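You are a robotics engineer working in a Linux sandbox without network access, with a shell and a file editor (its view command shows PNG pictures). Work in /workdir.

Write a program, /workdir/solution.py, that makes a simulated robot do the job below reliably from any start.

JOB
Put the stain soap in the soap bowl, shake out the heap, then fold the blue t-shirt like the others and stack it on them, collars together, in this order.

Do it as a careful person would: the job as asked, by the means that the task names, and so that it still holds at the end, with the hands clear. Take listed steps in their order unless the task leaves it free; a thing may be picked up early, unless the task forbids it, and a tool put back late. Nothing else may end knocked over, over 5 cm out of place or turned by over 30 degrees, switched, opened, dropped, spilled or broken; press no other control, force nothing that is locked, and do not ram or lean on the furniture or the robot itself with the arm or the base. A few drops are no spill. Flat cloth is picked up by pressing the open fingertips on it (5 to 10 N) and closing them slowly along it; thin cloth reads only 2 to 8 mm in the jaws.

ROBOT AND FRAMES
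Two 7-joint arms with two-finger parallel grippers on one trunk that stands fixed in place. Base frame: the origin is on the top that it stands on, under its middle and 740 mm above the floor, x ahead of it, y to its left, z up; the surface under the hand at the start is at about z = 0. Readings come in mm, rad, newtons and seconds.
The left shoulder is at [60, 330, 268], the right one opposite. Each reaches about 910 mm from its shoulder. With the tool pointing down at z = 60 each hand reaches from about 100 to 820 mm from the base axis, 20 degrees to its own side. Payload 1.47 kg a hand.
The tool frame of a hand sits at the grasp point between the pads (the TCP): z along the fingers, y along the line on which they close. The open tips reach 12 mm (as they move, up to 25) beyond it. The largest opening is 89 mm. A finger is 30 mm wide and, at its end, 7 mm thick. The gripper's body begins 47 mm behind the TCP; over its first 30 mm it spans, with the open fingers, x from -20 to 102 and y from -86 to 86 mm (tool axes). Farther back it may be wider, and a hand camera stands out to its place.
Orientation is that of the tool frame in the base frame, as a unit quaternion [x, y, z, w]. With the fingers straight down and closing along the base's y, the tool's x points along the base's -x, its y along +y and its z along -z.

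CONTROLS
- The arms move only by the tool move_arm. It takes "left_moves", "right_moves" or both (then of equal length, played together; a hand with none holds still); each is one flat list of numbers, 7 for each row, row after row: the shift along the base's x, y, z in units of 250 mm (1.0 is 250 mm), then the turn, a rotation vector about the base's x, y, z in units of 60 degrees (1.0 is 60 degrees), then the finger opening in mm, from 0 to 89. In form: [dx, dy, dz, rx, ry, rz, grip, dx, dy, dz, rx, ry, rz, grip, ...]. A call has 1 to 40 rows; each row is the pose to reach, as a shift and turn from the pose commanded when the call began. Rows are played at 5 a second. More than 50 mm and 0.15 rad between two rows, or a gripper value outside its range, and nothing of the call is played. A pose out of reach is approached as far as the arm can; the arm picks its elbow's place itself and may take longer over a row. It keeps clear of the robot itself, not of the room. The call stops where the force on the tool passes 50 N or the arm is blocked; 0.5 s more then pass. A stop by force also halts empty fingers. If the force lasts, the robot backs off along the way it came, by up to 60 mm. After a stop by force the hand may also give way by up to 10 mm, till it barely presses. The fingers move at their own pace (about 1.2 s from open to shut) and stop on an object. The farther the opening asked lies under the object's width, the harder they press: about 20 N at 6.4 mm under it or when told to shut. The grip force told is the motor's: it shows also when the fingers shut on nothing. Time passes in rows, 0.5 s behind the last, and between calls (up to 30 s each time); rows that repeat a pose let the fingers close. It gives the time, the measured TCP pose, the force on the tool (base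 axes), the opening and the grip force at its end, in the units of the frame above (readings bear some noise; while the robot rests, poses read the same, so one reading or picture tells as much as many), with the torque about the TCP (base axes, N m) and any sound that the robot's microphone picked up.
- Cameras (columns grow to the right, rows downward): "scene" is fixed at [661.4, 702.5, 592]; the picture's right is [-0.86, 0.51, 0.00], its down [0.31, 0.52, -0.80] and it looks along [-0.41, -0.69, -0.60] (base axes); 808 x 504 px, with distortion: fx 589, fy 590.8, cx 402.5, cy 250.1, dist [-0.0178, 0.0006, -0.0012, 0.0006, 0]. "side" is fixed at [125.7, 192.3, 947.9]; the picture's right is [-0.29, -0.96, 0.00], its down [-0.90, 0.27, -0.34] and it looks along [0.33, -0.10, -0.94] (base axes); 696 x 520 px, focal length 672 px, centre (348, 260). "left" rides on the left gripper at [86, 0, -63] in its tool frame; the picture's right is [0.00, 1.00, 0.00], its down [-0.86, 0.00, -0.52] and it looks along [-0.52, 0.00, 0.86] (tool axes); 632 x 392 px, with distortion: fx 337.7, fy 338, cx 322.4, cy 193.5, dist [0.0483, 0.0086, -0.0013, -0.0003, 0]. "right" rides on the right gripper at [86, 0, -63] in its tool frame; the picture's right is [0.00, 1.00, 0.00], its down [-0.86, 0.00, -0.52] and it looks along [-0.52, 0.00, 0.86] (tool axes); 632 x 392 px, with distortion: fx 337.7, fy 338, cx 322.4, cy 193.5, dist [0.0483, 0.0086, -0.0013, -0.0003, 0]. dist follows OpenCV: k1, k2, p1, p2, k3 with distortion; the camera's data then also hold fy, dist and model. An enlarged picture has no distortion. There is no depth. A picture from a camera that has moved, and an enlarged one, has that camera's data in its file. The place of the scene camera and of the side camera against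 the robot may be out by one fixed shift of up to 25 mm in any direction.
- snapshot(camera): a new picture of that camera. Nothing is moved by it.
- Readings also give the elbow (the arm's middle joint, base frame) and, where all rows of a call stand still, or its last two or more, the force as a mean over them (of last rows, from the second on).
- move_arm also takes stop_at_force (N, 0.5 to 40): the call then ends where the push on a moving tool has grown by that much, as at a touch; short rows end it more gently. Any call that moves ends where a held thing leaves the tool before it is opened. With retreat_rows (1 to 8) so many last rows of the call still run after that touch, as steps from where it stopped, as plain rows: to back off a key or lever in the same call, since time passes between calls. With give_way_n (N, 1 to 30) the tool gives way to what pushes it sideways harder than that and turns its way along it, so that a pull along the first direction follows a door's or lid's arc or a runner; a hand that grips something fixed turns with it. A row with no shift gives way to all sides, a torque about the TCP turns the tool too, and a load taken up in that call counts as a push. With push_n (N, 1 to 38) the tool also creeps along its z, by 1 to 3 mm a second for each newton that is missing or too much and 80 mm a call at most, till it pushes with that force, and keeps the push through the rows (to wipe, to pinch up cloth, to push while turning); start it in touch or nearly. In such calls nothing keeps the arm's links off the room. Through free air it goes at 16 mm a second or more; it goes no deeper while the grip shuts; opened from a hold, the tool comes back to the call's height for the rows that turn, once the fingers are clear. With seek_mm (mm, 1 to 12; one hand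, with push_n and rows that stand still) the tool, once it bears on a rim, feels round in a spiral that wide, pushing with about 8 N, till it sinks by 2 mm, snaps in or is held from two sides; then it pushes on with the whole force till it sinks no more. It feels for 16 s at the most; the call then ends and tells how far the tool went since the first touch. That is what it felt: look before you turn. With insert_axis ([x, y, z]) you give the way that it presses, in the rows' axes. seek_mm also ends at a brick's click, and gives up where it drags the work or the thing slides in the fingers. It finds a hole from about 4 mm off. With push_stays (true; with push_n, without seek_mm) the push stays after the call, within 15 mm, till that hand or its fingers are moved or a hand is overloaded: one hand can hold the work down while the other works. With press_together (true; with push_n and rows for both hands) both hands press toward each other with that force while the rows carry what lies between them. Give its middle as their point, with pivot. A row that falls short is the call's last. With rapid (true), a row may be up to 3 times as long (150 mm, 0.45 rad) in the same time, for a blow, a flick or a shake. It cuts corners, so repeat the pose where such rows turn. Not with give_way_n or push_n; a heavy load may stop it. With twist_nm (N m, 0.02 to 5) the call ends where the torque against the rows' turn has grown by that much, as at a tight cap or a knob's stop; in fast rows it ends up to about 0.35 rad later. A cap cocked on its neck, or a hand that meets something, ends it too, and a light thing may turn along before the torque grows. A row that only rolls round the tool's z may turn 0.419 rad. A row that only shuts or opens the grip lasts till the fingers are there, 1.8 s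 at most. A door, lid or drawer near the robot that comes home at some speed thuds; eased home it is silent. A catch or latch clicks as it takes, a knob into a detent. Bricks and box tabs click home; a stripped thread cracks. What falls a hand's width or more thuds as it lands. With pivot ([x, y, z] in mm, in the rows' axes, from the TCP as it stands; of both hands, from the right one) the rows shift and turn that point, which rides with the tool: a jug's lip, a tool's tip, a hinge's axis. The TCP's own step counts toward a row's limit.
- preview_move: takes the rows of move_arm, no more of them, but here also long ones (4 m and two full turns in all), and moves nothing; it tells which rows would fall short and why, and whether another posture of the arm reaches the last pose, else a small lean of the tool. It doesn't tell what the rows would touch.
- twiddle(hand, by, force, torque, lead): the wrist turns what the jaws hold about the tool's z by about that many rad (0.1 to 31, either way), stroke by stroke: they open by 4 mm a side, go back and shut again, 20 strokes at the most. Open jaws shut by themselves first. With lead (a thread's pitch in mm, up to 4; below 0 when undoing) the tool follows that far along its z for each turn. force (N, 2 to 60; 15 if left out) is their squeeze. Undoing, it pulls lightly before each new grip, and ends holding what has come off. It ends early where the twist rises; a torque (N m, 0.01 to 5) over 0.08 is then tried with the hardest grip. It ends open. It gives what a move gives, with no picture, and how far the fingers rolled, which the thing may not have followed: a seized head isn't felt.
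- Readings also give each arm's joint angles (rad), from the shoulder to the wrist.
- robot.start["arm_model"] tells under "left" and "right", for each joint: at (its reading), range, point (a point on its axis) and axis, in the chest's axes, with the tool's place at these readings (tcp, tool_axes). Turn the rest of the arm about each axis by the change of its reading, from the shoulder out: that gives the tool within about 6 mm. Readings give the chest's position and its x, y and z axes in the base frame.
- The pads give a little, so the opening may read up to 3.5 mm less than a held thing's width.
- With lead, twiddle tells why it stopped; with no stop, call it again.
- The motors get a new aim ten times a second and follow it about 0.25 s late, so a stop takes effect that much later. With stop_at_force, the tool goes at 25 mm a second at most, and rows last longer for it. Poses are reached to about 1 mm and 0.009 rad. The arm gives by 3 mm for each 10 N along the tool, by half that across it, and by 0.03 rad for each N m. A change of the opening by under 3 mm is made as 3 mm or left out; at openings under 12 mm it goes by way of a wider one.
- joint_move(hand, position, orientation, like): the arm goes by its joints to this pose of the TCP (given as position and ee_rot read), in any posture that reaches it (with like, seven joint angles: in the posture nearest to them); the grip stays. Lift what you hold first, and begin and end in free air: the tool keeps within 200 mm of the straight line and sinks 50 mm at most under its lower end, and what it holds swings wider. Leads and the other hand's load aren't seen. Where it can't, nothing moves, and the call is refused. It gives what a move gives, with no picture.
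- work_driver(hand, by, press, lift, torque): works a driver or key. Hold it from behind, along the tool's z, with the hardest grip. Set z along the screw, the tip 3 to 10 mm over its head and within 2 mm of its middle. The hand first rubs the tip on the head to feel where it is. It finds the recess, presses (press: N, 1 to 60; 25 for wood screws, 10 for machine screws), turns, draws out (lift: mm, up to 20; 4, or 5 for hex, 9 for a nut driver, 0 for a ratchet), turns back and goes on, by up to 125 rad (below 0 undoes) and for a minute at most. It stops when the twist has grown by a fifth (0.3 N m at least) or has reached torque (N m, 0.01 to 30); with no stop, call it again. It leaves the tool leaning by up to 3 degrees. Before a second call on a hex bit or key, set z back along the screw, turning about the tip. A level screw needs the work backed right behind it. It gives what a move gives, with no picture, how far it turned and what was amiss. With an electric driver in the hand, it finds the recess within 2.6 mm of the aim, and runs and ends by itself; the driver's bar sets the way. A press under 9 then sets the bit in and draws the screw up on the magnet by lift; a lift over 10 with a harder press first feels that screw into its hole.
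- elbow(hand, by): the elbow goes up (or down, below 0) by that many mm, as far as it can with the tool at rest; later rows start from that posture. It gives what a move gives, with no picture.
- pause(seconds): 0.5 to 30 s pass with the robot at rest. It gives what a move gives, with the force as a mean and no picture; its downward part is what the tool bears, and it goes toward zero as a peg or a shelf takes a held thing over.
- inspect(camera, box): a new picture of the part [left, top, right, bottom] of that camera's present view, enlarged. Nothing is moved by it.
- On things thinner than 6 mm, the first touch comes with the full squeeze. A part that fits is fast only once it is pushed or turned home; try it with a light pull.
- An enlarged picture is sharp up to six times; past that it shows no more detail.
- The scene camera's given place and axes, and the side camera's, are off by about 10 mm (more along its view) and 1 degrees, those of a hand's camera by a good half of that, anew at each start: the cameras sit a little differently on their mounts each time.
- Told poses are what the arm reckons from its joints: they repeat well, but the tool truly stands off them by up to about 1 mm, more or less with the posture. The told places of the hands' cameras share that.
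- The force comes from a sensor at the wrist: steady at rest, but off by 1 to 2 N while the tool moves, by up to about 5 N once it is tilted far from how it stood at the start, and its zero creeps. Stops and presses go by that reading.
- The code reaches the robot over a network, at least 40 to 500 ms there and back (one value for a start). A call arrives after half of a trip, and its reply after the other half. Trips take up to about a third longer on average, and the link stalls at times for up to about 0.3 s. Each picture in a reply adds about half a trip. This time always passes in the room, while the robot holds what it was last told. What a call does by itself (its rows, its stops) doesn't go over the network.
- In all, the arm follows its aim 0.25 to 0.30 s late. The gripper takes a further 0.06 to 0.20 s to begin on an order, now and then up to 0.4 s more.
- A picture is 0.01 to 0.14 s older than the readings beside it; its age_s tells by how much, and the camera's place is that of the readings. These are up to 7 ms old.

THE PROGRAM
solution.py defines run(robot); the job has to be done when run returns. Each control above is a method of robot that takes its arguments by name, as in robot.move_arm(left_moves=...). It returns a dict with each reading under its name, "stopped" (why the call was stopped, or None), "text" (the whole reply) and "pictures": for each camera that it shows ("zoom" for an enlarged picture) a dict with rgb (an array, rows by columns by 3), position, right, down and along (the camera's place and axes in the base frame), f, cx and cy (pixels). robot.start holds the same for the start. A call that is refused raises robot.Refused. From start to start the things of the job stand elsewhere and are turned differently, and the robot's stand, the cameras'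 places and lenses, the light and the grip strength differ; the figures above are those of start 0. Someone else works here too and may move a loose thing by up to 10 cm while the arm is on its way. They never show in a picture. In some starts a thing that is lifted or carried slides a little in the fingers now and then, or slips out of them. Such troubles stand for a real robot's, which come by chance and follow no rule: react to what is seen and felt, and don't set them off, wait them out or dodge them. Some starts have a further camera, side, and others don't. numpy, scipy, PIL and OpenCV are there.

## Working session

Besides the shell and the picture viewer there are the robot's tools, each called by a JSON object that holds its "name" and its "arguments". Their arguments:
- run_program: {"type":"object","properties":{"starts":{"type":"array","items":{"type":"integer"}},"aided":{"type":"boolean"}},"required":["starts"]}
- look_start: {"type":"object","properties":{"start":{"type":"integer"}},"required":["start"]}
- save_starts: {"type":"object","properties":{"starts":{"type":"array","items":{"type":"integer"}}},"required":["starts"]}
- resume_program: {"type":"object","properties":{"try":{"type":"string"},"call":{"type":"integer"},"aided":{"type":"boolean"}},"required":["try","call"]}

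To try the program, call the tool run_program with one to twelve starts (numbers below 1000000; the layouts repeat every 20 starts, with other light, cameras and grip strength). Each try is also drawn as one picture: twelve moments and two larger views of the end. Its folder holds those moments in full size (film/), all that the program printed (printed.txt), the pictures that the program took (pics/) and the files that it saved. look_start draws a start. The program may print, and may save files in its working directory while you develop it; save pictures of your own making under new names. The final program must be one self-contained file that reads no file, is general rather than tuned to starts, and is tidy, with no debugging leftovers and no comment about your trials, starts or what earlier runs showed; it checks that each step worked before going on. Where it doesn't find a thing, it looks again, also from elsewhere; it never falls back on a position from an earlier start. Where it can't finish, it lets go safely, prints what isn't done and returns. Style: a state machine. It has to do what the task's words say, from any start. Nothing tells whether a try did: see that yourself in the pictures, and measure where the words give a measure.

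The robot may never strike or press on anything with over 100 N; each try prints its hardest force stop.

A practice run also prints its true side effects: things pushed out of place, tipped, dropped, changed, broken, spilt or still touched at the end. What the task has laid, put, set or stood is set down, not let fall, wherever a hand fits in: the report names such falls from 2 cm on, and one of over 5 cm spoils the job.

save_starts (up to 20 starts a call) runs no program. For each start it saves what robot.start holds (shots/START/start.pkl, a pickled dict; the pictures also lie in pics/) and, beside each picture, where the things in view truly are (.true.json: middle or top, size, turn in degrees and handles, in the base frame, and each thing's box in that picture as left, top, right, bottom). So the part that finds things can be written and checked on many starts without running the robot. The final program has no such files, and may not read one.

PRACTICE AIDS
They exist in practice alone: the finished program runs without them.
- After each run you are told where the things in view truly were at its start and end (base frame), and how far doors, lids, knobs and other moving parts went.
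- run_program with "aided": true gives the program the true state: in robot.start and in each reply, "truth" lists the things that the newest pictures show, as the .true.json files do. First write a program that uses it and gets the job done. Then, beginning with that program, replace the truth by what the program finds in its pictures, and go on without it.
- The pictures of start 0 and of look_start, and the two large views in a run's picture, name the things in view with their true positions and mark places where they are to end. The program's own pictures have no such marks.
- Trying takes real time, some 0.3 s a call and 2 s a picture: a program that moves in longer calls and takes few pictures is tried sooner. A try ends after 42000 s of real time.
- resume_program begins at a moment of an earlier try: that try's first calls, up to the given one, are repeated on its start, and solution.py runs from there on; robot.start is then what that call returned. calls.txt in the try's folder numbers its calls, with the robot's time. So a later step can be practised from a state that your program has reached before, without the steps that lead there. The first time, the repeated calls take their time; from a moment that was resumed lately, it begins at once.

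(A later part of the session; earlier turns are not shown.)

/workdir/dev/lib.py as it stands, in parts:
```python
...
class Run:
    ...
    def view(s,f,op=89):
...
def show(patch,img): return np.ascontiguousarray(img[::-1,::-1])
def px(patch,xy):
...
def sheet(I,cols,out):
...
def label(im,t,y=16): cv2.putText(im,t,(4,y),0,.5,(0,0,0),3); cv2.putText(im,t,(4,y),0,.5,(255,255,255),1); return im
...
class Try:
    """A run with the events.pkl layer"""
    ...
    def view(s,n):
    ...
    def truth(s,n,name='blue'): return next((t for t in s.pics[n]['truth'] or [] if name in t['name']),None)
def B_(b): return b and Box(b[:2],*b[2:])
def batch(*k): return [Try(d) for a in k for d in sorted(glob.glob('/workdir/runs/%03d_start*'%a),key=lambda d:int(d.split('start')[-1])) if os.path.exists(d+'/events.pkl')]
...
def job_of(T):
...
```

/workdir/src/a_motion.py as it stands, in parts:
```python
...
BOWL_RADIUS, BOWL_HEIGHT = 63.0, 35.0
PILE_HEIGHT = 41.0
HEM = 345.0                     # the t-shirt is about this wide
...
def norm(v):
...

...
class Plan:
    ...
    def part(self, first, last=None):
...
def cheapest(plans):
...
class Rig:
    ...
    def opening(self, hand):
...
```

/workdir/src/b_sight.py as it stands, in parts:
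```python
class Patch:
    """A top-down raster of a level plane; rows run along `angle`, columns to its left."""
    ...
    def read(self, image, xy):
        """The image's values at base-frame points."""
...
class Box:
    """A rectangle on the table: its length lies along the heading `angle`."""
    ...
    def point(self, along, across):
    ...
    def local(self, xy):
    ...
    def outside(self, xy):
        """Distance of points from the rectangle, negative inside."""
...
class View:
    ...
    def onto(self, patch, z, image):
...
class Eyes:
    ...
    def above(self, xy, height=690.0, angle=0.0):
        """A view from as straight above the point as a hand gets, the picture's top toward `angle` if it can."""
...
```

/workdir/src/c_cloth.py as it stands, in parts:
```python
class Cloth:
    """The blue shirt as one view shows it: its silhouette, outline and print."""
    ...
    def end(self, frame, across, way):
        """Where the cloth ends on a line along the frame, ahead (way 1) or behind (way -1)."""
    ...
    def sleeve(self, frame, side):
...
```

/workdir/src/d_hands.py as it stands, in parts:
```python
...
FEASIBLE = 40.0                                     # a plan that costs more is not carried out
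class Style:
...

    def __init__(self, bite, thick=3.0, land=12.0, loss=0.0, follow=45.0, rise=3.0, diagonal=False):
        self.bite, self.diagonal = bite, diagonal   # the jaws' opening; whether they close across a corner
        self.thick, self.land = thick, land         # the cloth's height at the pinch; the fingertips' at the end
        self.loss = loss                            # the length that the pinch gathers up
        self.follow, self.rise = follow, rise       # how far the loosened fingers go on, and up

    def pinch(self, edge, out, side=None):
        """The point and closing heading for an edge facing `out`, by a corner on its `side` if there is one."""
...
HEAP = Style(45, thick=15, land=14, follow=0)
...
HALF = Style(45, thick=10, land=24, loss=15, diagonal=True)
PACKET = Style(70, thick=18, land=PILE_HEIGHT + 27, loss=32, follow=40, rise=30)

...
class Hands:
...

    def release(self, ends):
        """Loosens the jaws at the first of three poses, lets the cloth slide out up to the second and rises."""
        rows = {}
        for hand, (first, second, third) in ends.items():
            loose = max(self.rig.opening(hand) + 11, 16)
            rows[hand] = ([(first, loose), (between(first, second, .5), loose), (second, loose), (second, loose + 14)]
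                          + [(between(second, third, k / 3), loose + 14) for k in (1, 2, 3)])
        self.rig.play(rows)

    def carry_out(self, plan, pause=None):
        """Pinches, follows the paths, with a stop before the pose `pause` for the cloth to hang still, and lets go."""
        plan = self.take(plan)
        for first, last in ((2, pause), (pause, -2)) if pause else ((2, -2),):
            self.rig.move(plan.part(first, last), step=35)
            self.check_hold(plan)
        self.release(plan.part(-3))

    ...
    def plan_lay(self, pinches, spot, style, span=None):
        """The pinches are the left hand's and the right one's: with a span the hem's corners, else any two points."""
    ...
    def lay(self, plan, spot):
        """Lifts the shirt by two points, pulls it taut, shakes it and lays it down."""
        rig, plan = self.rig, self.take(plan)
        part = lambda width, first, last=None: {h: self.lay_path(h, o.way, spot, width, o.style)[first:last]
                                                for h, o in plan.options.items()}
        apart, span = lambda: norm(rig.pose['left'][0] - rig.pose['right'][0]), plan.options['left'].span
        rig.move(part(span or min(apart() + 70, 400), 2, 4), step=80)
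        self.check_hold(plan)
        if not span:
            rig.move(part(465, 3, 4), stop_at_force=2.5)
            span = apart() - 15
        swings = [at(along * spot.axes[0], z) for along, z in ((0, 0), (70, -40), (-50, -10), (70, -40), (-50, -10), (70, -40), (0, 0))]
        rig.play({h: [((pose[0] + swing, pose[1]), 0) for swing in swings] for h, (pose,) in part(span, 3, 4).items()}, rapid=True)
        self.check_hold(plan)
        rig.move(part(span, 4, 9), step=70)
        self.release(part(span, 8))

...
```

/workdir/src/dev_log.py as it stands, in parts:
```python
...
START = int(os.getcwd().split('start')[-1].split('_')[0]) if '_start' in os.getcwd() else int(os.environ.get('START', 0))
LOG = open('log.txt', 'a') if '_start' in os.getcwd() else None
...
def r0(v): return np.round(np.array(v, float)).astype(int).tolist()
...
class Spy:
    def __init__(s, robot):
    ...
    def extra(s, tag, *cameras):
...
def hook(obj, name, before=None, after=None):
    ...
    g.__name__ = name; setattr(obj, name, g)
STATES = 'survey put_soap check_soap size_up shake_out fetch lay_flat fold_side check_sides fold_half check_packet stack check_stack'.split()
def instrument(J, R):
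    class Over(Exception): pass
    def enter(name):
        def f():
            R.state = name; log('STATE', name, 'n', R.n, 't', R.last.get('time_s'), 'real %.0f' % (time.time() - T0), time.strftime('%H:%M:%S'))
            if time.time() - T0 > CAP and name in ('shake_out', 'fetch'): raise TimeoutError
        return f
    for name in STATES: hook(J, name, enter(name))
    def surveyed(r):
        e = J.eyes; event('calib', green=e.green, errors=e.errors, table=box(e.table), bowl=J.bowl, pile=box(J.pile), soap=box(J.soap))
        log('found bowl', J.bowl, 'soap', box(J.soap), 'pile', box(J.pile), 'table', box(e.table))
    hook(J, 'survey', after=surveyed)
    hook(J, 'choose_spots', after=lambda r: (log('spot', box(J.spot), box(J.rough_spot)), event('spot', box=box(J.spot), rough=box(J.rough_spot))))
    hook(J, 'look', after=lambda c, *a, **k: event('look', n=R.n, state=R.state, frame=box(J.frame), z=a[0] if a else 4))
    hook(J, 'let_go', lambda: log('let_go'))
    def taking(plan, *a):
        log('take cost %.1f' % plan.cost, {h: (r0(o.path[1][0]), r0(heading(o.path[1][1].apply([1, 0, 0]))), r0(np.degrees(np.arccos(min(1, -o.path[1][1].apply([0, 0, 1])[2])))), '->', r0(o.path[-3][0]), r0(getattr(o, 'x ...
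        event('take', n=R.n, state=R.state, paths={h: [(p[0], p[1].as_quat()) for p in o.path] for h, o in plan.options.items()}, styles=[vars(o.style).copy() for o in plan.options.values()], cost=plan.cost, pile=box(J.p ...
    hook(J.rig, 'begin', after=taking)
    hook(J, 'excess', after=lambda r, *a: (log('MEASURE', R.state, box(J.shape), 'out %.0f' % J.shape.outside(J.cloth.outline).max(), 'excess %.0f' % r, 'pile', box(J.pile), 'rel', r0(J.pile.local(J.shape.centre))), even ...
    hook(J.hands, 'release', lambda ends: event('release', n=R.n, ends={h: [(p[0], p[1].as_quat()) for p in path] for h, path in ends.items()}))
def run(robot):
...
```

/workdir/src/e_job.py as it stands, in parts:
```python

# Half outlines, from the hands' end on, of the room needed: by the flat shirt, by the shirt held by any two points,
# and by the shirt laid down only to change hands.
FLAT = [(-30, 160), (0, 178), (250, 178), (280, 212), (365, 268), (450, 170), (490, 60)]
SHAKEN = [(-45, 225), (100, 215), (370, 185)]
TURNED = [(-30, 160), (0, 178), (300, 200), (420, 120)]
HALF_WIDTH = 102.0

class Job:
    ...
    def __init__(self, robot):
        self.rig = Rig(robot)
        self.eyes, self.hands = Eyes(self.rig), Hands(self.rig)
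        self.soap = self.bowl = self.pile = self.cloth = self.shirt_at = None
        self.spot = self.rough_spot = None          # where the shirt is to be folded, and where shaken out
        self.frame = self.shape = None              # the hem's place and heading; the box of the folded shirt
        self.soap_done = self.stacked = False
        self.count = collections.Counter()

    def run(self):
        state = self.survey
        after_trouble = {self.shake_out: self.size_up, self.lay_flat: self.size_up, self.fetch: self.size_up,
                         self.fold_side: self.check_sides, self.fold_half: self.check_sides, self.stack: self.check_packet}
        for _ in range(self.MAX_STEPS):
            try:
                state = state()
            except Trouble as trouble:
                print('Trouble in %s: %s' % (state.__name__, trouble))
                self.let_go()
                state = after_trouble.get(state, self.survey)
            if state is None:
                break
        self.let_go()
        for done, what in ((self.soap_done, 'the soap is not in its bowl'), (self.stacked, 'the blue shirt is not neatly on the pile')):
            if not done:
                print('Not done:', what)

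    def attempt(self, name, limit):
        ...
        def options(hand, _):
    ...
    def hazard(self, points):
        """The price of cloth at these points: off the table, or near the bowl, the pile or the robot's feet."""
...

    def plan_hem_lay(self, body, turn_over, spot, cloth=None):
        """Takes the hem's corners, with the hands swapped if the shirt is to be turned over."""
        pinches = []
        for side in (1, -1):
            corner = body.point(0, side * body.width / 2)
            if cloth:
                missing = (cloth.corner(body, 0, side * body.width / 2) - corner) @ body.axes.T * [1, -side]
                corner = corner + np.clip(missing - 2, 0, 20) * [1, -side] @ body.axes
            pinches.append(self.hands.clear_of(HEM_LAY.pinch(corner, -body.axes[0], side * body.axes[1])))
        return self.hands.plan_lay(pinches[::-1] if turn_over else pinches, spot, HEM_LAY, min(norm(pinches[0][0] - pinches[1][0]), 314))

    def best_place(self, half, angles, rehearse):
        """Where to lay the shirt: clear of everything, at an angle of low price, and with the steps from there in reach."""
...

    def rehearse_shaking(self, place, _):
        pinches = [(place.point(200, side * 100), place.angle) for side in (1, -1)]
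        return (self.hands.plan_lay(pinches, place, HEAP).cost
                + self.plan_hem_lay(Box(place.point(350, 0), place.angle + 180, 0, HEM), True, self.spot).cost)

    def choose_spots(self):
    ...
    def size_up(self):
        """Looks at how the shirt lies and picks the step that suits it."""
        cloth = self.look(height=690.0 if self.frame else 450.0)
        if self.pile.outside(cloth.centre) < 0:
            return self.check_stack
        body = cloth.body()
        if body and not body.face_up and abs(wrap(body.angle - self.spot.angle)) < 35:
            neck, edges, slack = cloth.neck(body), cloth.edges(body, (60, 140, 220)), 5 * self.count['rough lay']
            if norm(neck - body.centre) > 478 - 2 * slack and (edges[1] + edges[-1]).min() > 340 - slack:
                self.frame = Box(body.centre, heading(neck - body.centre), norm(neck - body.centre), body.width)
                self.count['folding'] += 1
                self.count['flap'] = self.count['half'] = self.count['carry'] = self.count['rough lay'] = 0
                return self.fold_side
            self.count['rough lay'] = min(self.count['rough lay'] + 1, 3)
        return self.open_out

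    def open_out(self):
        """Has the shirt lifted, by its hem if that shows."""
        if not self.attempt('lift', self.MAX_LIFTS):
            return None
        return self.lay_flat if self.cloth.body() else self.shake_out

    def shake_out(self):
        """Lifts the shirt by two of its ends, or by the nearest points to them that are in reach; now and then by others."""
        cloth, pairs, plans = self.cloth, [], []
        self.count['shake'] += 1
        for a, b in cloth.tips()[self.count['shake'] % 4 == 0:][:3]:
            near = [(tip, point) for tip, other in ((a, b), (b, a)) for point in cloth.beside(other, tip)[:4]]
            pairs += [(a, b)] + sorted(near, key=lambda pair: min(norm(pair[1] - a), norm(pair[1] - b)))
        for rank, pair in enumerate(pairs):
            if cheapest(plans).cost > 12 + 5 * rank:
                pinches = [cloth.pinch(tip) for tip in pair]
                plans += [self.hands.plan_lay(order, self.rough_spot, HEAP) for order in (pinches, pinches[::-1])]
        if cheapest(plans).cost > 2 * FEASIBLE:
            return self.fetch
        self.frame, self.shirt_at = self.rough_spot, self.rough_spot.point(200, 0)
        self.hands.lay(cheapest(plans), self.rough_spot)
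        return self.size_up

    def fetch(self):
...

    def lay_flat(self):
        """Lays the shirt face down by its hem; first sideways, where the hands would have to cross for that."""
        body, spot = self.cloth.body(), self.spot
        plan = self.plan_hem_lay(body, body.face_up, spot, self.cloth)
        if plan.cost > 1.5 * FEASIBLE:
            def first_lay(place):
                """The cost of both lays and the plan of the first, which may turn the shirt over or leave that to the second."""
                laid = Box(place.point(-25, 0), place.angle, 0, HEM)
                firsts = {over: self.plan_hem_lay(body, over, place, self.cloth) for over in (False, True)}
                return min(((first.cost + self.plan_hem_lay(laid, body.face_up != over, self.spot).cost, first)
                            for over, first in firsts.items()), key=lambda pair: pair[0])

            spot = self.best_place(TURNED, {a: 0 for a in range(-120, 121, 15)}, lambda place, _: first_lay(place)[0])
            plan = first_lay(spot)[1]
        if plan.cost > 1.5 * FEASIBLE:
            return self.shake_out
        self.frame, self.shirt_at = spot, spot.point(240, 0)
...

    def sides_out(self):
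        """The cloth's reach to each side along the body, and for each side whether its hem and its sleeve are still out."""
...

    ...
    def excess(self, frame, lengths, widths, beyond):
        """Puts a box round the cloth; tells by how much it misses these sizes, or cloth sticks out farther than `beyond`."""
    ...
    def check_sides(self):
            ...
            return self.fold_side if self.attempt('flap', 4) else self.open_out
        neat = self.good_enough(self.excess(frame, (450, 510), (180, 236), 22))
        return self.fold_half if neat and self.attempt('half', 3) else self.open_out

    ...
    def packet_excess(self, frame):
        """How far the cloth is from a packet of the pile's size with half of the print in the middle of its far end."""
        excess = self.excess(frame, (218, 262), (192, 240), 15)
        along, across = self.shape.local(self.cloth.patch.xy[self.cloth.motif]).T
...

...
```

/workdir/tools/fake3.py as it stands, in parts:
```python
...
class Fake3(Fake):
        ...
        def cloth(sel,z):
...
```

```bash
cd /workdir; python dev/hems.py 82 92 80 83 87 88; cat dev/strips.py
```

```text
82 62 pinch {'l': [19, -157], 'r': [19, 157]} true [[7, -164], [8, 176]] w 353 tilts [[0, 0], [0, 0]] high [[50, 22], [-12, 38]] low [[18, 9], [-6, 19]] last [[0, 0], [0, 0]] far 450 -> neck [483, -16] hem at [-38, -6]
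82 78 pinch {'l': [28, -155], 'r': [22, 155]} true [[11, 167], [19, -174]] w 343 tilts [[0, 0], [0, 20]] high [[-20, -33], [47, -26]] low [[-10, -17], [17, -10]] last [[0, 0], [0, 15]] far 530 -> neck [465, 5] hem at [-23, 3]
82 94 pinch {'l': [16, 154], 'r': [18, -152]} true [[12, -167], [4, 167]] w 353 tilts [[0, 0], [0, 15]] high [[-20, -33], [47, -26]] low [[-10, -17], [17, -10]] last [[0, 15], [0, 15]] far 530 -> neck [473, 5] hem at [-39, -1]
92 62 pinch {'l': [22, -160], 'r': [18, 158]} true [[9, -174], [6, 176]] w 357 tilts [[0, 0], [0, 0]] high [[58, 4], [27, 46]] low [[20, 2], [11, 17]] last [[0, 0], [0, 0]] far 450 -> neck [461, -12] hem at [-20, 0]
92 78 pinch {'l': [15, -152], 'r': [16, 156]} true [[9, 172], [10, -170]] w 349 tilts [[0, 0], [0, 0]] high [[-25, -48], [47, -26]] low [[-10, -17], [17, -10]] last [[0, 0], [0, 0]] far 530 -> neck [472, 3] hem at [-35, 8]
92 94 pinch {'l': [15, 150], 'r': [16, -152]} true [[5, -156], [13, 168]] w 353 tilts [[0, 0], [0, 15]] high [[-18, -34], [47, -26]] low [[-10, -17], [17, -10]] last [[0, 0], [0, 0]] far 450 -> neck [465, -2] hem at [-26, 2]
92 110 pinch {'l': [16, 157], 'r': [16, -152]} true [[3, -154], [3, 171]] w 349 tilts [[0, 0], [0, 0]] high [[-18, -34], [47, -26]] low [[-10, -17], [17, -10]] last [[0, 0], [0, 0]] far 450 -> neck [461, -3] hem at [-37, 2]
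80 63 pinch {'l': [20, -159], 'r': [22, 159]} true [[8, 179], [6, -179]] w 352 tilts [[0, 0], [0, 0]] high [[40, 0], [58, 0]] low [[20, 0], [20, 0]] last [[0, 15], [0, 0]] far 530 -> neck [481, 3] hem at [-27, 4]
83 74 pinch {'l': [17, -158], 'r': [21, 159]} true [[10, 175], [5, -176]] w 354 tilts [[0, 0], [0, 0]] high [[35, -16], [58, 0]] low [[18, -8], [20, 0]] last [[0, 0], [0, 15]] far 530 -> neck [494, 0] hem at [-41, 5]
87 78 pinch {'l': [18, -160], 'r': [20, 156]} true [[13, 163], [7, -177]] w 354 tilts [[0, 0], [0, 0]] high [[40, -2], [40, 0]] low [[20, -1], [20, 0]] last [[0, 15], [0, -15]] far 530 -> neck [493, -4] hem at [-31, -4]
88 62 pinch {'l': [18, -157], 'r': [26, 155]} true [[15, 164], [6, -172]] w 353 tilts [[0, 0], [0, 0]] high [[58, 0], [40, 1]] low [[20, 0], [20, 0]] last [[0, 0], [0, -15]] far 530 -> neck [492, 1] hem at [-41, 1]
exec(open('/workdir/dev/lib.py').read())
I=[]
for a in sys.argv[1:]:
    T=Try(a); L=[e for e in T.looks if e['state']=='check_sides']
    if len(L)<2: continue
    f=B_(L[1]['frame']); st=np.array([25,60,120,200,280,340,400,430.]); print(T.name)
    e0=[e for e in T.looks if e['n']<L[0]['n']][-1]
    for e in [e0]+L[:2]:
        v=T.view(e['n']); c=Cloth(v,T.table,e['z']); E=c.edges(f,st); t=T.truth(e['n'])
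        print('   L',r0(E[1]),'R',r0(E[-1]),'own',t and r0(f.local(np.array(t['own_corners'])[:,:2])),'neck',r0(f.local(c.neck(f))))
        q=Patch(f.point(240,0),(275,275),1.7,f.angle); im=show(q,v.onto(q,6,v.rgb)); drawbox(im,q,Box(f.point(245,0),f.angle,490,2*HALF_WIDTH))
        for x in [k for k in T.takes if k['n']>=e['n']][:1]:
            for h,p in x['paths'].items():
                d=Rot.from_quat(p[1][1]).apply([0,1,0])[:2]*22
                cv2.line(im,*[tuple(px(q,p[1][0][:2]+s*d).tolist()) for s in(1,-1)],(255,255,255) if h=='left' else (255,0,255),2)
        I.append(label(im,'%s %d'%(T.name,e['n'])))
sheet(I,6,'/workdir/view/a.png')
```

View /workdir/view/a.png

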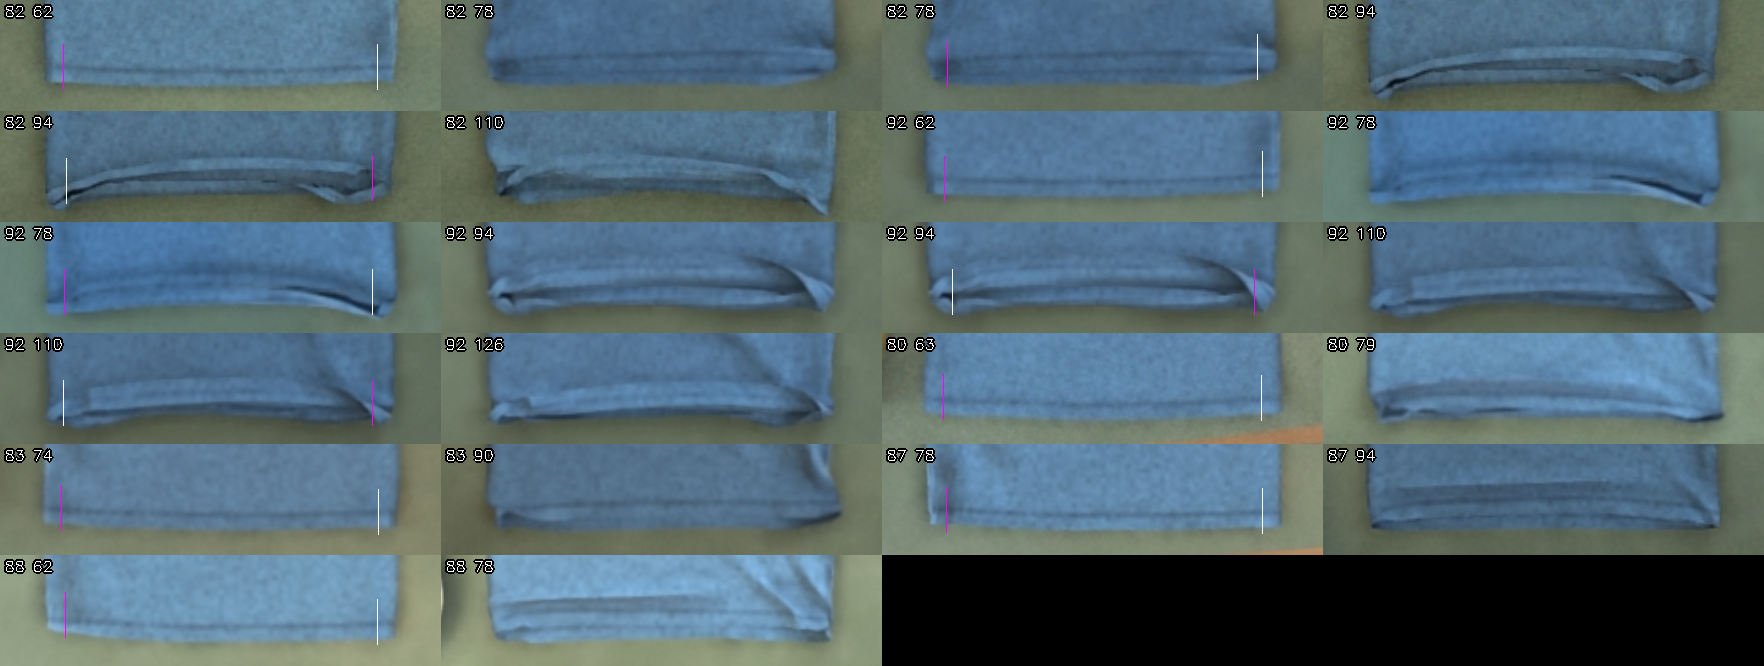

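```bash
cd /workdir; cat > dev/t_sz.py <<'E'
exec(open('/workdir/dev/lib.py').read())
for T in batch(int(sys.argv[1])):
    for m in [e for e in T.E if e['kind']=='measure' and e['state']!='check_sides']:
        n=max(k for k in T.pics if k<=m['n']); t=T.truth(n); print(T.name,m['state'],m['shape'],{k:v for k,v in (t or {}).items() if k not in('name','box')})
print(T.truth(max(k for k in T.pics if T.truth(k,'red')),'red'))
E
python dev/t_sz.py 15 | cut -c1-520; tail -20 runs/015_start96/printed.txt | cut -c1-600; ls runs/015_start96 | head -30
```

```text
80 check_packet [284.7, 60.9, 9.1, 236.5, 219.6] {'centre': [296.0, 64.0, 14.0], 'corners': [[183.0, -66.0, 2.0], [411.0, -19.0, 17.0], [379.0, 181.0, 10.0], [157.0, 137.0, 2.0]], 'top_z': 41.0, 'own_corners': [[175.0, -2.0, 14.0], [181.0, 79.0, 12.0], [317.0, 102.0, 14.0], [339.0, -16.0, 9.0]], 'lies_open': 0.28, 'neck': [177.0, 55.0, 11.0]}
80 check_stack [490.1, -265.4, -12.0, 231.2, 227.0] {'centre': [497.0, -268.0, 56.0], 'corners': [[574.0, -387.0, 68.0], [618.0, -189.0, 55.0], [396.0, -150.0, 49.0], [350.0, -350.0, 38.0]], 'top_z': 86.0, 'own_corners': [[360.0, -292.0, 53.0], [394.0, -211.0, 55.0], [536.0, -239.0, 53.0], [520.0, -370.0, 51.0]], 'lies_open': 0.29, 'neck': [383.0, -232.0, 46.0]}
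81 check_packet [268.5, 57.0, 28.9, 234.0, 226.6] {'centre': [277.0, 60.0, 14.0], 'corners': [[219.0, -92.0, 7.0], [416.0, 11.0, 21.0], [299.0, 200.0, 17.0], [106.0, 93.0, 12.0]], 'top_z': 48.0, 'own_corners': [[194.0, -30.0, 9.0], [138.0, 61.0, 7.0], [264.0, 163.0, 10.0], [355.0, 16.0, 20.0]], 'lies_open': 0.3, 'neck': [165.0, 4.0, 7.0]}
81 check_stack [520.5, -167.7, -10.8, 229.6, 244.8] {'centre': [526.0, -174.0, 55.0], 'corners': [[601.0, -304.0, 52.0], [642.0, -82.0, 55.0], [450.0, -51.0, 52.0], [388.0, -258.0, 43.0]], 'top_z': 87.0, 'own_corners': [[404.0, -198.0, 50.0], [448.0, -87.0, 49.0], [590.0, -70.0, 39.0], [560.0, -263.0, 58.0]], 'lies_open': 0.3, 'neck': [405.0, -152.0, 43.0]}
82 check_packet [407.3, -194.1, 93.4, 235.4, 242.0] {'centre': [403.0, -184.0, 13.0], 'corners': [[524.0, -306.0, 2.0], [524.0, -83.0, 9.0], [291.0, -89.0, 13.0], [321.0, -322.0, 6.0]], 'top_z': 38.0, 'own_corners': [[507.0, -306.0, 18.0], [375.0, -317.0, 10.0], [283.0, -140.0, 12.0], [460.0, -186.0, 5.0]], 'lies_open': 0.31, 'neck': [382.0, -284.0, 33.0]}
83 check_packet [285.2, -97.1, 19.4, 240.4, 225.5] {'centre': [297.0, -96.0, 13.0], 'corners': [[203.0, -241.0, 2.0], [425.0, -168.0, 10.0], [361.0, 39.0, 11.0], [136.0, -48.0, 11.0]], 'top_z': 38.0, 'own_corners': [[187.0, -180.0, 13.0], [172.0, -105.0, 15.0], [308.0, -48.0, 9.0], [367.0, -150.0, 9.0]], 'lies_open': 0.3, 'neck': [188.0, -129.0, 7.0]}
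83 check_stack [514.7, -503.5, 6.2, 230.8, 229.4] {'centre': [522.0, -502.0, 56.0], 'corners': [[397.0, -617.0, 43.0], [626.0, -599.0, 50.0], [613.0, -386.0, 69.0], [408.0, -418.0, 37.0]], 'top_z': 83.0, 'own_corners': [[392.0, -561.0, 46.0], [401.0, -475.0, 48.0], [548.0, -457.0, 48.0], [572.0, -568.0, 50.0]], 'lies_open': 0.28, 'neck': [407.0, -506.0, 48.0]}
85 check_packet [272.0, -56.5, 9.4, 237.6, 217.7] {'centre': [281.0, -57.0, 14.0], 'corners': [[171.0, -176.0, 2.0], [397.0, -141.0, 23.0], [362.0, 59.0, 21.0], [137.0, 9.0, 2.0]], 'top_z': 38.0, 'own_corners': [[160.0, -123.0, 14.0], [164.0, -65.0, 13.0], [298.0, -55.0, 16.0], [297.0, -98.0, 10.0]], 'lies_open': 0.28, 'neck': [173.0, -68.0, 12.0]}
85 check_stack [479.3, -539.6, 22.6, 232.1, 222.0] {'centre': [486.0, -535.0, 57.0], 'corners': [[396.0, -669.0, 39.0], [613.0, -593.0, 65.0], [542.0, -401.0, 65.0], [345.0, -487.0, 36.0]], 'top_z': 84.0, 'own_corners': [[382.0, -630.0, 37.0], [371.0, -542.0, 47.0], [506.0, -533.0, 62.0], [518.0, -572.0, 51.0]], 'lies_open': 0.28, 'neck': [376.0, -576.0, 46.0]}
87 check_packet [234.6, -36.2, 4.4, 237.5, 232.8] {'centre': [241.0, -29.0, 14.0], 'corners': [[126.0, -139.0, 2.0], [348.0, -128.0, 12.0], [334.0, 81.0, 24.0], [110.0, 71.0, 2.0]], 'top_z': 43.0, 'own_corners': [[121.0, -90.0, 13.0], [127.0, -6.0, 15.0], [243.0, -6.0, 10.0], [262.0, -107.0, 8.0]], 'lies_open': 0.3, 'neck': [118.0, -30.0, 6.0]}
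87 check_stack [433.9, -473.5, 16.0, 230.2, 239.1] {'centre': [440.0, -464.0, 56.0], 'corners': [[354.0, -592.0, 48.0], [564.0, -535.0, 64.0], [506.0, -336.0, 64.0], [303.0, -400.0, 42.0]], 'top_z': 85.0, 'own_corners': [[341.0, -557.0, 55.0], [333.0, -464.0, 56.0], [444.0, -439.0, 52.0], [482.0, -536.0, 52.0]], 'lies_open': 0.29, 'neck': [324.0, -496.0, 48.0]}
88 check_packet [271.3, -40.6, -10.0, 237.2, 218.6] {'centre': [282.0, -42.0, 14.0], 'corners': [[356.0, -156.0, 25.0], [404.0, 41.0, 13.0], [174.0, 82.0, 10.0], [135.0, -123.0, 4.0]], 'top_z': 53.0, 'own_corners': [[149.0, -65.0, 15.0], [172.0, 9.0, 14.0], [299.0, -44.0, 11.0], [318.0, -90.0, 7.0]], 'lies_open': 0.28, 'neck': [165.0, -19.0, 7.0]}
88 check_stack [457.7, -514.8, -11.5, 228.1, 228.7] {'centre': [463.0, -515.0, 54.0], 'corners': [[533.0, -630.0, 64.0], [589.0, -437.0, 63.0], [368.0, -391.0, 24.0], [322.0, -580.0, 23.0]], 'top_z': 93.0, 'own_corners': [[333.0, -533.0, 29.0], [351.0, -442.0, 43.0], [475.0, -518.0, 50.0], [492.0, -567.0, 50.0]], 'lies_open': 0.28, 'neck': [351.0, -486.0, 36.0]}
90 check_packet [278.5, 29.8, 10.0, 237.5, 214.3] {'centre': [290.0, 30.0, 15.0], 'corners': [[180.0, -96.0, 2.0], [407.0, -48.0, 15.0], [368.0, 147.0, 25.0], [146.0, 99.0, 9.0]], 'top_z': 42.0, 'own_corners': [[166.0, -32.0, 6.0], [167.0, 35.0, 14.0], [310.0, 65.0, 17.0], [334.0, -35.0, 17.0]], 'lies_open': 0.28, 'neck': [178.0, 9.0, 6.0]}
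90 check_stack [461.0, -388.1, 5.2, 225.3, 215.8] {'centre': [465.0, -389.0, 54.0], 'corners': [[352.0, -502.0, 15.0], [577.0, -476.0, 57.0], [555.0, -278.0, 69.0], [340.0, -312.0, 20.0]], 'top_z': 80.0, 'own_corners': [[347.0, -440.0, 22.0], [343.0, -365.0, 33.0], [489.0, -354.0, 57.0], [503.0, -462.0, 60.0]], 'lies_open': 0.27, 'neck': [352.0, -398.0, 35.0]}
95 check_packet [282.5, -66.4, 8.8, 236.3, 216.2] {'centre': [294.0, -65.0, 15.0], 'corners': [[183.0, -189.0, 12.0], [403.0, -157.0, 14.0], [363.0, 48.0, 9.0], [149.0, 9.0, 3.0]], 'top_z': 53.0, 'own_corners': [[170.0, -128.0, 13.0], [175.0, -65.0, 13.0], [320.0, 32.0, 16.0], [323.0, -89.0, 5.0]], 'lies_open': 0.28, 'neck': [181.0, -86.0, 14.0]}
95 check_stack [511.7, -467.6, 16.0, 228.3, 223.4] {'centre': [522.0, -468.0, 57.0], 'corners': [[427.0, -603.0, 52.0], [641.0, -541.0, 52.0], [576.0, -347.0, 52.0], [392.0, -421.0, 62.0]], 'top_z': 95.0, 'own_corners': [[413.0, -555.0, 55.0], [398.0, -473.0, 55.0], [543.0, -358.0, 52.0], [562.0, -486.0, 49.0]], 'lies_open': 0.27, 'neck': [410.0, -501.0, 52.0]}
96 check_packet [266.5, 38.9, 20.6, 238.1, 222.7] {'centre': [274.0, 43.0, 13.0], 'corners': [[188.0, -97.0, 12.0], [408.0, -24.0, 8.0], [333.0, 177.0, 12.0], [116.0, 93.0, 4.0]], 'top_z': 35.0, 'own_corners': [[172.0, -36.0, 10.0], [147.0, 45.0, 9.0], [288.0, 49.0, 11.0], [269.0, 10.0, 7.0]], 'lies_open': 0.3, 'neck': [166.0, 13.0, 6.0]}
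96 check_stack [508.0, -199.3, -23.9, 231.5, 228.4] {'centre': [514.0, -200.0, 53.0], 'corners': [[565.0, -342.0, 61.0], [654.0, -147.0, 60.0], [438.0, -58.0, 39.0], [357.0, -248.0, 37.0]], 'top_z': 75.0, 'own_corners': [[384.0, -193.0, 48.0], [421.0, -103.0, 53.0], [544.0, -213.0, 53.0], [499.0, -222.0, 47.0]], 'lies_open': 0.3, 'neck': [409.0, -147.0, 49.0]}
98 check_packet [242.6, 50.9, 20.9, 235.9, 220.3] {'centre': [252.0, 50.0, 15.0], 'corners': [[167.0, -82.0, 6.0], [380.0, -12.0, 18.0], [314.0, 182.0, 13.0], [91.0, 104.0, 5.0]], 'top_z': 48.0, 'own_corners': [[155.0, 3.0, 12.0], [131.0, 52.0, 10.0], [250.0, 91.0, 11.0], [289.0, 27.0, 8.0]], 'lies_open': 0.29, 'neck': [138.0, 16.0, 7.0]}
98 check_stack [435.1, -252.8, 27.6, 230.2, 224.0] {'centre': [439.0, -252.0, 54.0], 'corners': [[366.0, -381.0, 29.0], [573.0, -297.0, 60.0], [476.0, -110.0, 59.0], [285.0, -221.0, 22.0]], 'top_z': 87.0, 'own_corners': [[340.0, -315.0, 50.0], [307.0, -267.0, 34.0], [438.0, -227.0, 47.0], [488.0, -263.0, 50.0]], 'lies_open': 0.28, 'neck': [328.0, -295.0, 40.0]}
{'name': 'folded red t-shirt', 'centre': [448.0, -241.0, 31.0], 'size': [215.0, 244.0, 21.0], 'yaw': 119.0, 'tilt': 0, 'foot_top_z': [21.0, 41.0]}
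calls.txt
events.pkl
film
film.png
log.txt
pics
printed.txt
solution.py
v001.png
v002.png
v006.png
v008.png
v010.png
v012.png
v015.png
v017.png
v019.png
v021.png
v025.png
v027.png
v032.png
v040.png
v042.png
v059.png
v061.png
v077.png
v091.png
v105.png
v119.png
v121.png
```

```bash
cd /workdir; cp -r src src_015; python - <<'E'
import re
def sub(f,a,b):
    s=open(f).read(); assert s.count(a)==1,(f,a,s.count(a)); open(f,'w').write(s.replace(a,b))
d='src/d_hands.py'; e='src/e_job.py'
sub(d,"def __init__(self, bite, thick=3.0, land=12.0, loss=0.0, follow=45.0, rise=3.0, diagonal=False):","def __init__(self, bite, thick=3.0, land=12.0, loss=0.0, loose=11.0, follow=45.0, rise=3.0, diagonal=False):")
sub(d,"        self.loss = loss                            # the length that the pinch gathers up\n","        self.loss, self.loose = loss, loose         # the length that the pinch gathers up; how far the jaws open to let go\n")
sub(d,"loss=32, follow=40","loss=27, loose=26, follow=40")
sub(d,"    def release(self, ends):","    def release(self, plan, ends):")
sub(d,"loose = max(self.rig.opening(hand) + 11, 16)","loose = max(self.rig.opening(hand), 5) + plan.options[hand].style.loose")
sub(d,"self.release(plan.part(-3))","self.release(plan, plan.part(-3))")
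sub(d,"self.release(part(span, 8))","self.release(plan, part(span, 8))")
sub(e,'''# Half outlines, from the hands' end on, of the room needed: by the flat shirt, by the shirt held by any two points,
# and by the shirt laid down only to change hands.
''','''# Half outlines, from the hands' end on, of the room needed by the flat shirt and by the shirt laid down by its sleeves.
''')
sub(e,"TURNED = [(-30, 160), (0, 178), (300, 200), (420, 120)]\nHALF_WIDTH = 102.0","HALF_WIDTH = 97.0")
sub(e,"self.soap_done = self.stacked = False","self.soap_done = self.hem_used = self.stacked = False")
sub(e,"self.lay_flat: self.size_up, self.fetch: self.size_up,\n                         self.fold_side","self.turn_round: self.size_up, self.lay_flat: self.size_up,\n                         self.fetch: self.size_up, self.fold_side")
sub(e,"self.fold_half: self.check_sides, self.stack: self.check_packet}","self.fold_half: self.check_sides,\n                         self.stack: self.check_packet}")
sub(e,"> 478 - 2 * slack and","> 470 - 2 * slack and")
sub(e,'''        """Has the shirt lifted, by its hem if that shows."""
        if not self.attempt('lift', self.MAX_LIFTS):
            return None
        return self.lay_flat if self.cloth.body() else self.shake_out
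''','''        """Has the shirt lifted: by its hem if that shows, but not twice running, since that rolls the hem up."""
        if not self.attempt('lift', self.MAX_LIFTS):
            return None
        if not self.cloth.body():
            return self.shake_out
        return self.turn_round if self.hem_used else self.lay_flat
''')
s=open(e).read()
a=s.index("    def lay_flat(self):"); b=s.index("    def sides_out(self):")
s=s[:a]+'''    def turn_round(self):
        """Lifts the shirt by its sleeves and lays it so that the hands can take its hem without crossing."""
        body = self.cloth.body()
        sleeves = [self.cloth.pinch(self.cloth.sleeve(body, side)) for side in (1, -1)]

        def cost_and_plan(place):
            plans = {not body.face_up: self.hands.plan_lay(sleeves, place, HEAP), body.face_up: self.hands.plan_lay(sleeves[::-1], place, HEAP)}
            return min(((plan.cost + self.rehearse_hem_lay(place, face_up), plan) for face_up, plan in plans.items()), key=lambda pair: pair[0])

        place = self.best_place(SHAKEN, {a: 0 for a in range(-105, 106, 15)}, lambda place, _: cost_and_plan(place)[0])
        plan = cost_and_plan(place)[1]
        return self.lay(plan, place) if plan.cost < 2 * FEASIBLE else self.shake_out

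    def lay_flat(self):
        """Lays the shirt face down by its hem."""
        body = self.cloth.body()
        plan = self.plan_hem_lay(body, body.face_up, self.cloth)
        return self.lay(plan, self.spot) if plan.cost < 1.5 * FEASIBLE else self.turn_round

    def lay(self, plan, place):
        self.frame, self.shirt_at, self.hem_used = place, place.point(220, 0), place is self.spot
        self.hands.lay(plan, place)
        return self.size_up

'''+s[b:]
open(e,'w').write(s)
sub(e,'''        if cheapest(plans).cost > 2 * FEASIBLE:
            return self.fetch
        self.frame, self.shirt_at = self.rough_spot, self.rough_spot.point(200, 0)
        self.hands.lay(cheapest(plans), self.rough_spot)
        return self.size_up
''','''        return self.lay(cheapest(plans), self.rough_spot) if cheapest(plans).cost < 2 * FEASIBLE else self.fetch
''')
sub(e,"def plan_hem_lay(self, body, turn_over, spot, cloth=None):","def plan_hem_lay(self, body, turn_over, spot, cloth=None):")
sub(e,"plan = self.plan_hem_lay(body, body.face_up, self.cloth)","plan = self.plan_hem_lay(body, body.face_up, self.spot, self.cloth)")
sub(e,'''    def rehearse_shaking(self, place, _):
        pinches = [(place.point(200, side * 100), place.angle) for side in (1, -1)]
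        return (self.hands.plan_lay(pinches, place, HEAP).cost
                + self.plan_hem_lay(Box(place.point(350, 0), place.angle + 180, 0, HEM), True, self.spot).cost)
''','''    def rehearse_hem_lay(self, place, face_up):
        """What it would cost to lay the shirt by its hem, once it has been laid at that place by its sleeves."""
        return self.plan_hem_lay(Box(place.point(335, 0), place.angle + 180, 0, HEM), face_up, self.spot).cost

    def rehearse_shaking(self, place, _):
        pinches = [(place.point(200, side * 100), place.angle) for side in (1, -1)]
        return self.hands.plan_lay(pinches, place, HEAP).cost + self.rehearse_hem_lay(place, True)
''')
sub(e,"self.excess(frame, (450, 510), (180, 236), 22)","self.excess(frame, (450, 510), (165, 228), 22)")
sub(e,"self.excess(frame, (218, 262), (192, 240), 15)","self.excess(frame, (216, 262), (188, 242), 15)")
l='src/dev_log.py'
sub(l,"shake_out fetch lay_flat","shake_out turn_round fetch lay_flat")
sub(l,"hook(J.hands, 'release', lambda ends:","hook(J.hands, 'release', lambda plan, ends:")
sub(l,"name in ('shake_out', 'fetch')","name in ('shake_out', 'fetch', 'turn_round')")
E
cat > src/v016.py <<'E'
def vary(J, R):
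    global CAP
    CAP = 5200
    if START % 2 and START % 20 != 13: PACKET.loose = 40
    hook(J.hands, 'release', lambda plan, ends: R.extra('held', 'scene', *ends) if LOG and R.state in ('stack', 'fetch') else None)
    def last(r):
        R.tag = 'end'; J.eyes.above(J.pile.centre, 330); R.tag = ''
    hook(J, 'check_stack', after=last)
E
cat > dev/t_turn.py <<'E'
exec(open('/workdir/dev/lib.py').read())
I=[]
for a in sys.argv[1:]:
    a,n=a.split(':'); T=Try(a); J=job_of(T); sp=[e for e in T.E if e['kind']=='spot'][0]; J.spot,J.rough_spot=B_(sp['box']),B_(sp['rough'])
    J.rig.obstacles=[(lambda xy: norm(xy-J.bowl)-BOWL_RADIUS,BOWL_HEIGHT),(lambda xy:J.pile.outside(xy),PILE_HEIGHT)]
    v=T.view(int(n)); J.cloth=c=Cloth(v,T.table); b=c.body(); t=time.time()
    def lay(plan,place):
        print(a,n,'face',b.face_up,'body',r0([*b.centre,b.angle]),'place',r0([*place.centre,place.angle]),'cost %.0f'%plan.cost,'next',r0([min(J.rehearse_hem_lay(place,f),999) for f in(True,False)]),{h:r0(o.path[1][0]) for h,o in plan.options.items()},'%.0f s'%(time.time()-t))
        q=Patch((480,0),(480,520),2.); im=show(q,v.onto(q,4,v.rgb)); h=np.array(SHAKEN); h=np.r_[h,h[::-1]*[1,-1]]
        cv2.polylines(im,[px(q,place.centre+h@place.axes)],True,(255,255,0),1)
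        for k,o in plan.options.items(): cv2.polylines(im,[px(q,[p[0][:2] for p in o.path])],False,(255,255,255) if k=='left' else (255,0,255),1)
        I.append(label(im,a+' '+n))
    J.lay=lay; print(J.turn_round())
sheet(I,3,'/workdir/view/a.png')
E
python dev/t_turn.py 82:62 92:62 80:79 83:90 92:94 95:80
```

```text
82 62 face False body [604, 52, -162] place [280, -50, 0] cost 11 next [15, 250] {'left': [250, 152, 0], 'right': [338, -286, 0]} 19 s
None
92 62 face False body [598, 59, -161] place [280, 50, 0] cost 10 next [20, 244] {'left': [248, 151, 0], 'right': [346, -285, 0]} 19 s
None
80 79 face False body [183, 41, 11] place [270, 90, 0] cost 7 next [6, 999] {'left': [482, 370, 0], 'right': [609, -105, 0]} 7 s
None
83 90 face False body [179, -146, 19] place [280, -200, 15] cost 3 next [17, 999] {'left': [426, 178, 0], 'right': [635, -215, 0]} 17 s
None
92 94 face False body [412, -285, -271] place [280, 0, 0] cost 11 next [19, 294] {'left': [208, 88, 0], 'right': [682, 64, 4]} 18 s
None
95 80 face False body [170, -94, 9] place [270, -120, 30] cost 5 next [20, 999] {'left': [524, 180, 0], 'right': [606, -246, 0]} 19 s
None
```

View /workdir/view/a.png

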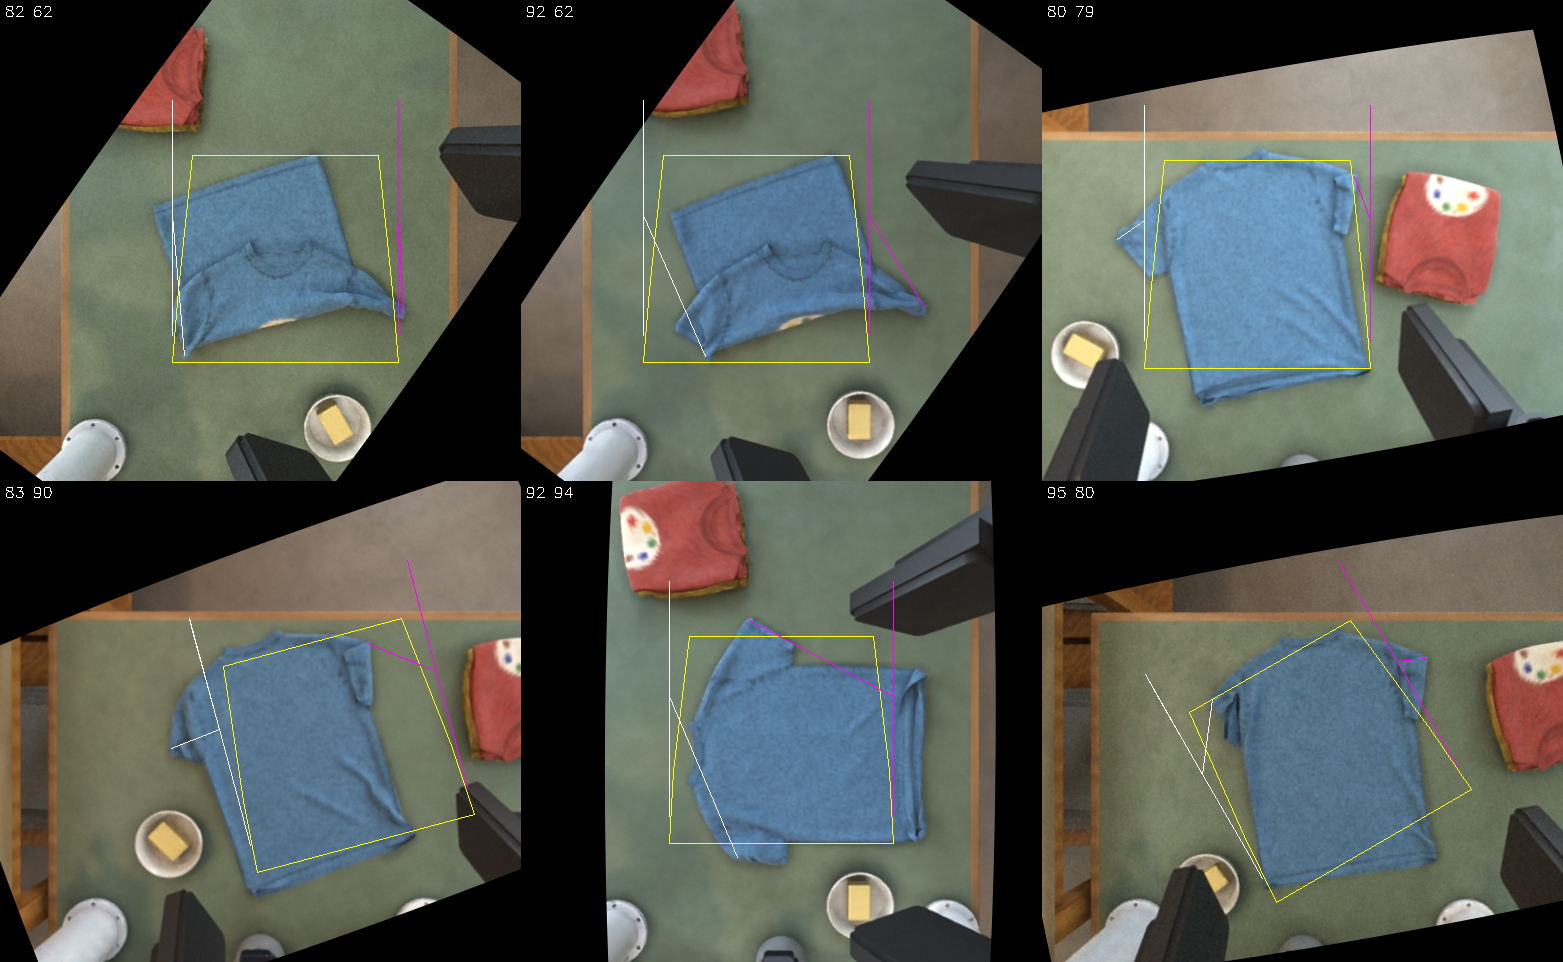

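```bash
cd /workdir; cat > dev/t_turn2.py <<'E'
exec(open('/workdir/dev/lib.py').read())
for a in sys.argv[1:]:
    a,n=a.split(':'); T=Try(a); J=job_of(T); sp=[e for e in T.E if e['kind']=='spot'][0]; J.spot,J.rough_spot=B_(sp['box']),B_(sp['rough'])
    J.rig.obstacles=[(lambda xy: norm(xy-J.bowl)-BOWL_RADIUS,BOWL_HEIGHT),(lambda xy:J.pile.outside(xy),PILE_HEIGHT)]
    v=T.view(int(n)); J.cloth=c=Cloth(v,T.table); b=c.body(); sl=[c.pinch(c.sleeve(b,s)) for s in(1,-1)]
    for ang in range(-105,106,15):
        B=[]; p=J.best_place(SHAKEN,{ang:0},lambda p,bud:B.append(p) or 0); half=np.array(SHAKEN); 
        print(ang,r0(p.centre),'haz %.0f'%J.hazard(p.centre+np.r_[half,half*[1,-1]]@p.axes),'lay',r0([min(J.hands.plan_lay(o,p,HEAP).cost,999) for o in(sl,sl[::-1])]),'next up/down',r0([min(J.rehearse_hem_lay(p,f),999) for f in(True,False)]))
E
python dev/t_turn2.py 82:62
```

```text
-105 [490, 100] haz 0 lay [936, 873] next up/down [999, 9]
-90 [420, 140] haz 0 lay [811, 573] next up/down [999, 11]
-75 [380, 140] haz 0 lay [781, 533] next up/down [999, 30]
-60 [350, 120] haz 0 lay [769, 562] next up/down [999, 139]
-45 [320, 110] haz 0 lay [599, 338] next up/down [67, 209]
-30 [370, 50] haz 0 lay [999, 999] next up/down [228, 999]
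-15 [310, 0] haz 0 lay [999, 18] next up/down [21, 309]
0 [280, 0] haz 0 lay [999, 9] next up/down [16, 290]
15 [280, -40] haz 0 lay [999, 10] next up/down [14, 255]
30 [300, -70] haz 0 lay [999, 608] next up/down [13, 282]
45 [320, -100] haz 0 lay [999, 319] next up/down [16, 267]
60 [430, -180] haz 0 lay [999, 754] next up/down [16, 999]
75 [400, -70] haz 0 lay [999, 846] next up/down [30, 999]
90 [450, -140] haz 0 lay [980, 581] next up/down [16, 999]
105 [460, -140] haz 0 lay [651, 421] next up/down [16, 999]
```

```bash
cd /workdir; cat > dev/t_turn2.py <<'E'
exec(open('/workdir/dev/lib.py').read())
for a in sys.argv[1:]:
    a,n=a.split(':'); T=Try(a); J=job_of(T); sp=[e for e in T.E if e['kind']=='spot'][0]; J.spot,J.rough_spot=B_(sp['box']),B_(sp['rough'])
    J.rig.obstacles=[(lambda xy: norm(xy-J.bowl)-BOWL_RADIUS,BOWL_HEIGHT),(lambda xy:J.pile.outside(xy),PILE_HEIGHT)]
    v=T.view(int(n)); J.cloth=c=Cloth(v,T.table); b=c.body(); sl=[HEAP.pinch(c.end(b,s*140,1),b.axes[0]) for s in(1,-1)]; print(r0(b.local(np.array([s[0] for s in sl]))))
    for ang in range(-105,106,15):
        B=[]; p=J.best_place(SHAKEN,{ang:0},lambda p,bud:B.append(p) or 0); half=np.array(SHAKEN); 
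        print(ang,r0(p.centre),'haz %.0f'%J.hazard(p.centre+np.r_[half,half*[1,-1]]@p.axes),'lay',r0([min(J.hands.plan_lay(o,p,HEAP,280).cost,999) for o in(sl,sl[::-1])]),'next up/down',r0([min(J.rehearse_hem_lay(p,f),999) for f in(True,False)]))
E
python dev/t_turn2.py 82:62 
```

```text
[[300, 140], [281, -140]]
-105 [490, 100] haz 0 lay [757, 603] next up/down [999, 9]
-90 [420, 140] haz 0 lay [695, 509] next up/down [999, 11]
-75 [380, 140] haz 0 lay [788, 152] next up/down [999, 30]
-60 [350, 120] haz 0 lay [482, 296] next up/down [999, 139]
-45 [320, 110] haz 0 lay [302, 70] next up/down [67, 209]
-30 [370, 50] haz 0 lay [654, 323] next up/down [228, 999]
-15 [310, 0] haz 0 lay [999, 18] next up/down [21, 309]
0 [280, 0] haz 0 lay [999, 10] next up/down [16, 290]
15 [280, -40] haz 0 lay [999, 14] next up/down [14, 255]
30 [300, -70] haz 0 lay [999, 19] next up/down [13, 282]
45 [320, -100] haz 0 lay [999, 999] next up/down [16, 267]
60 [430, -180] haz 0 lay [999, 829] next up/down [16, 999]
75 [400, -70] haz 0 lay [999, 571] next up/down [30, 999]
90 [450, -140] haz 0 lay [446, 205] next up/down [16, 999]
105 [460, -140] haz 0 lay [261, 49] next up/down [16, 999]
```

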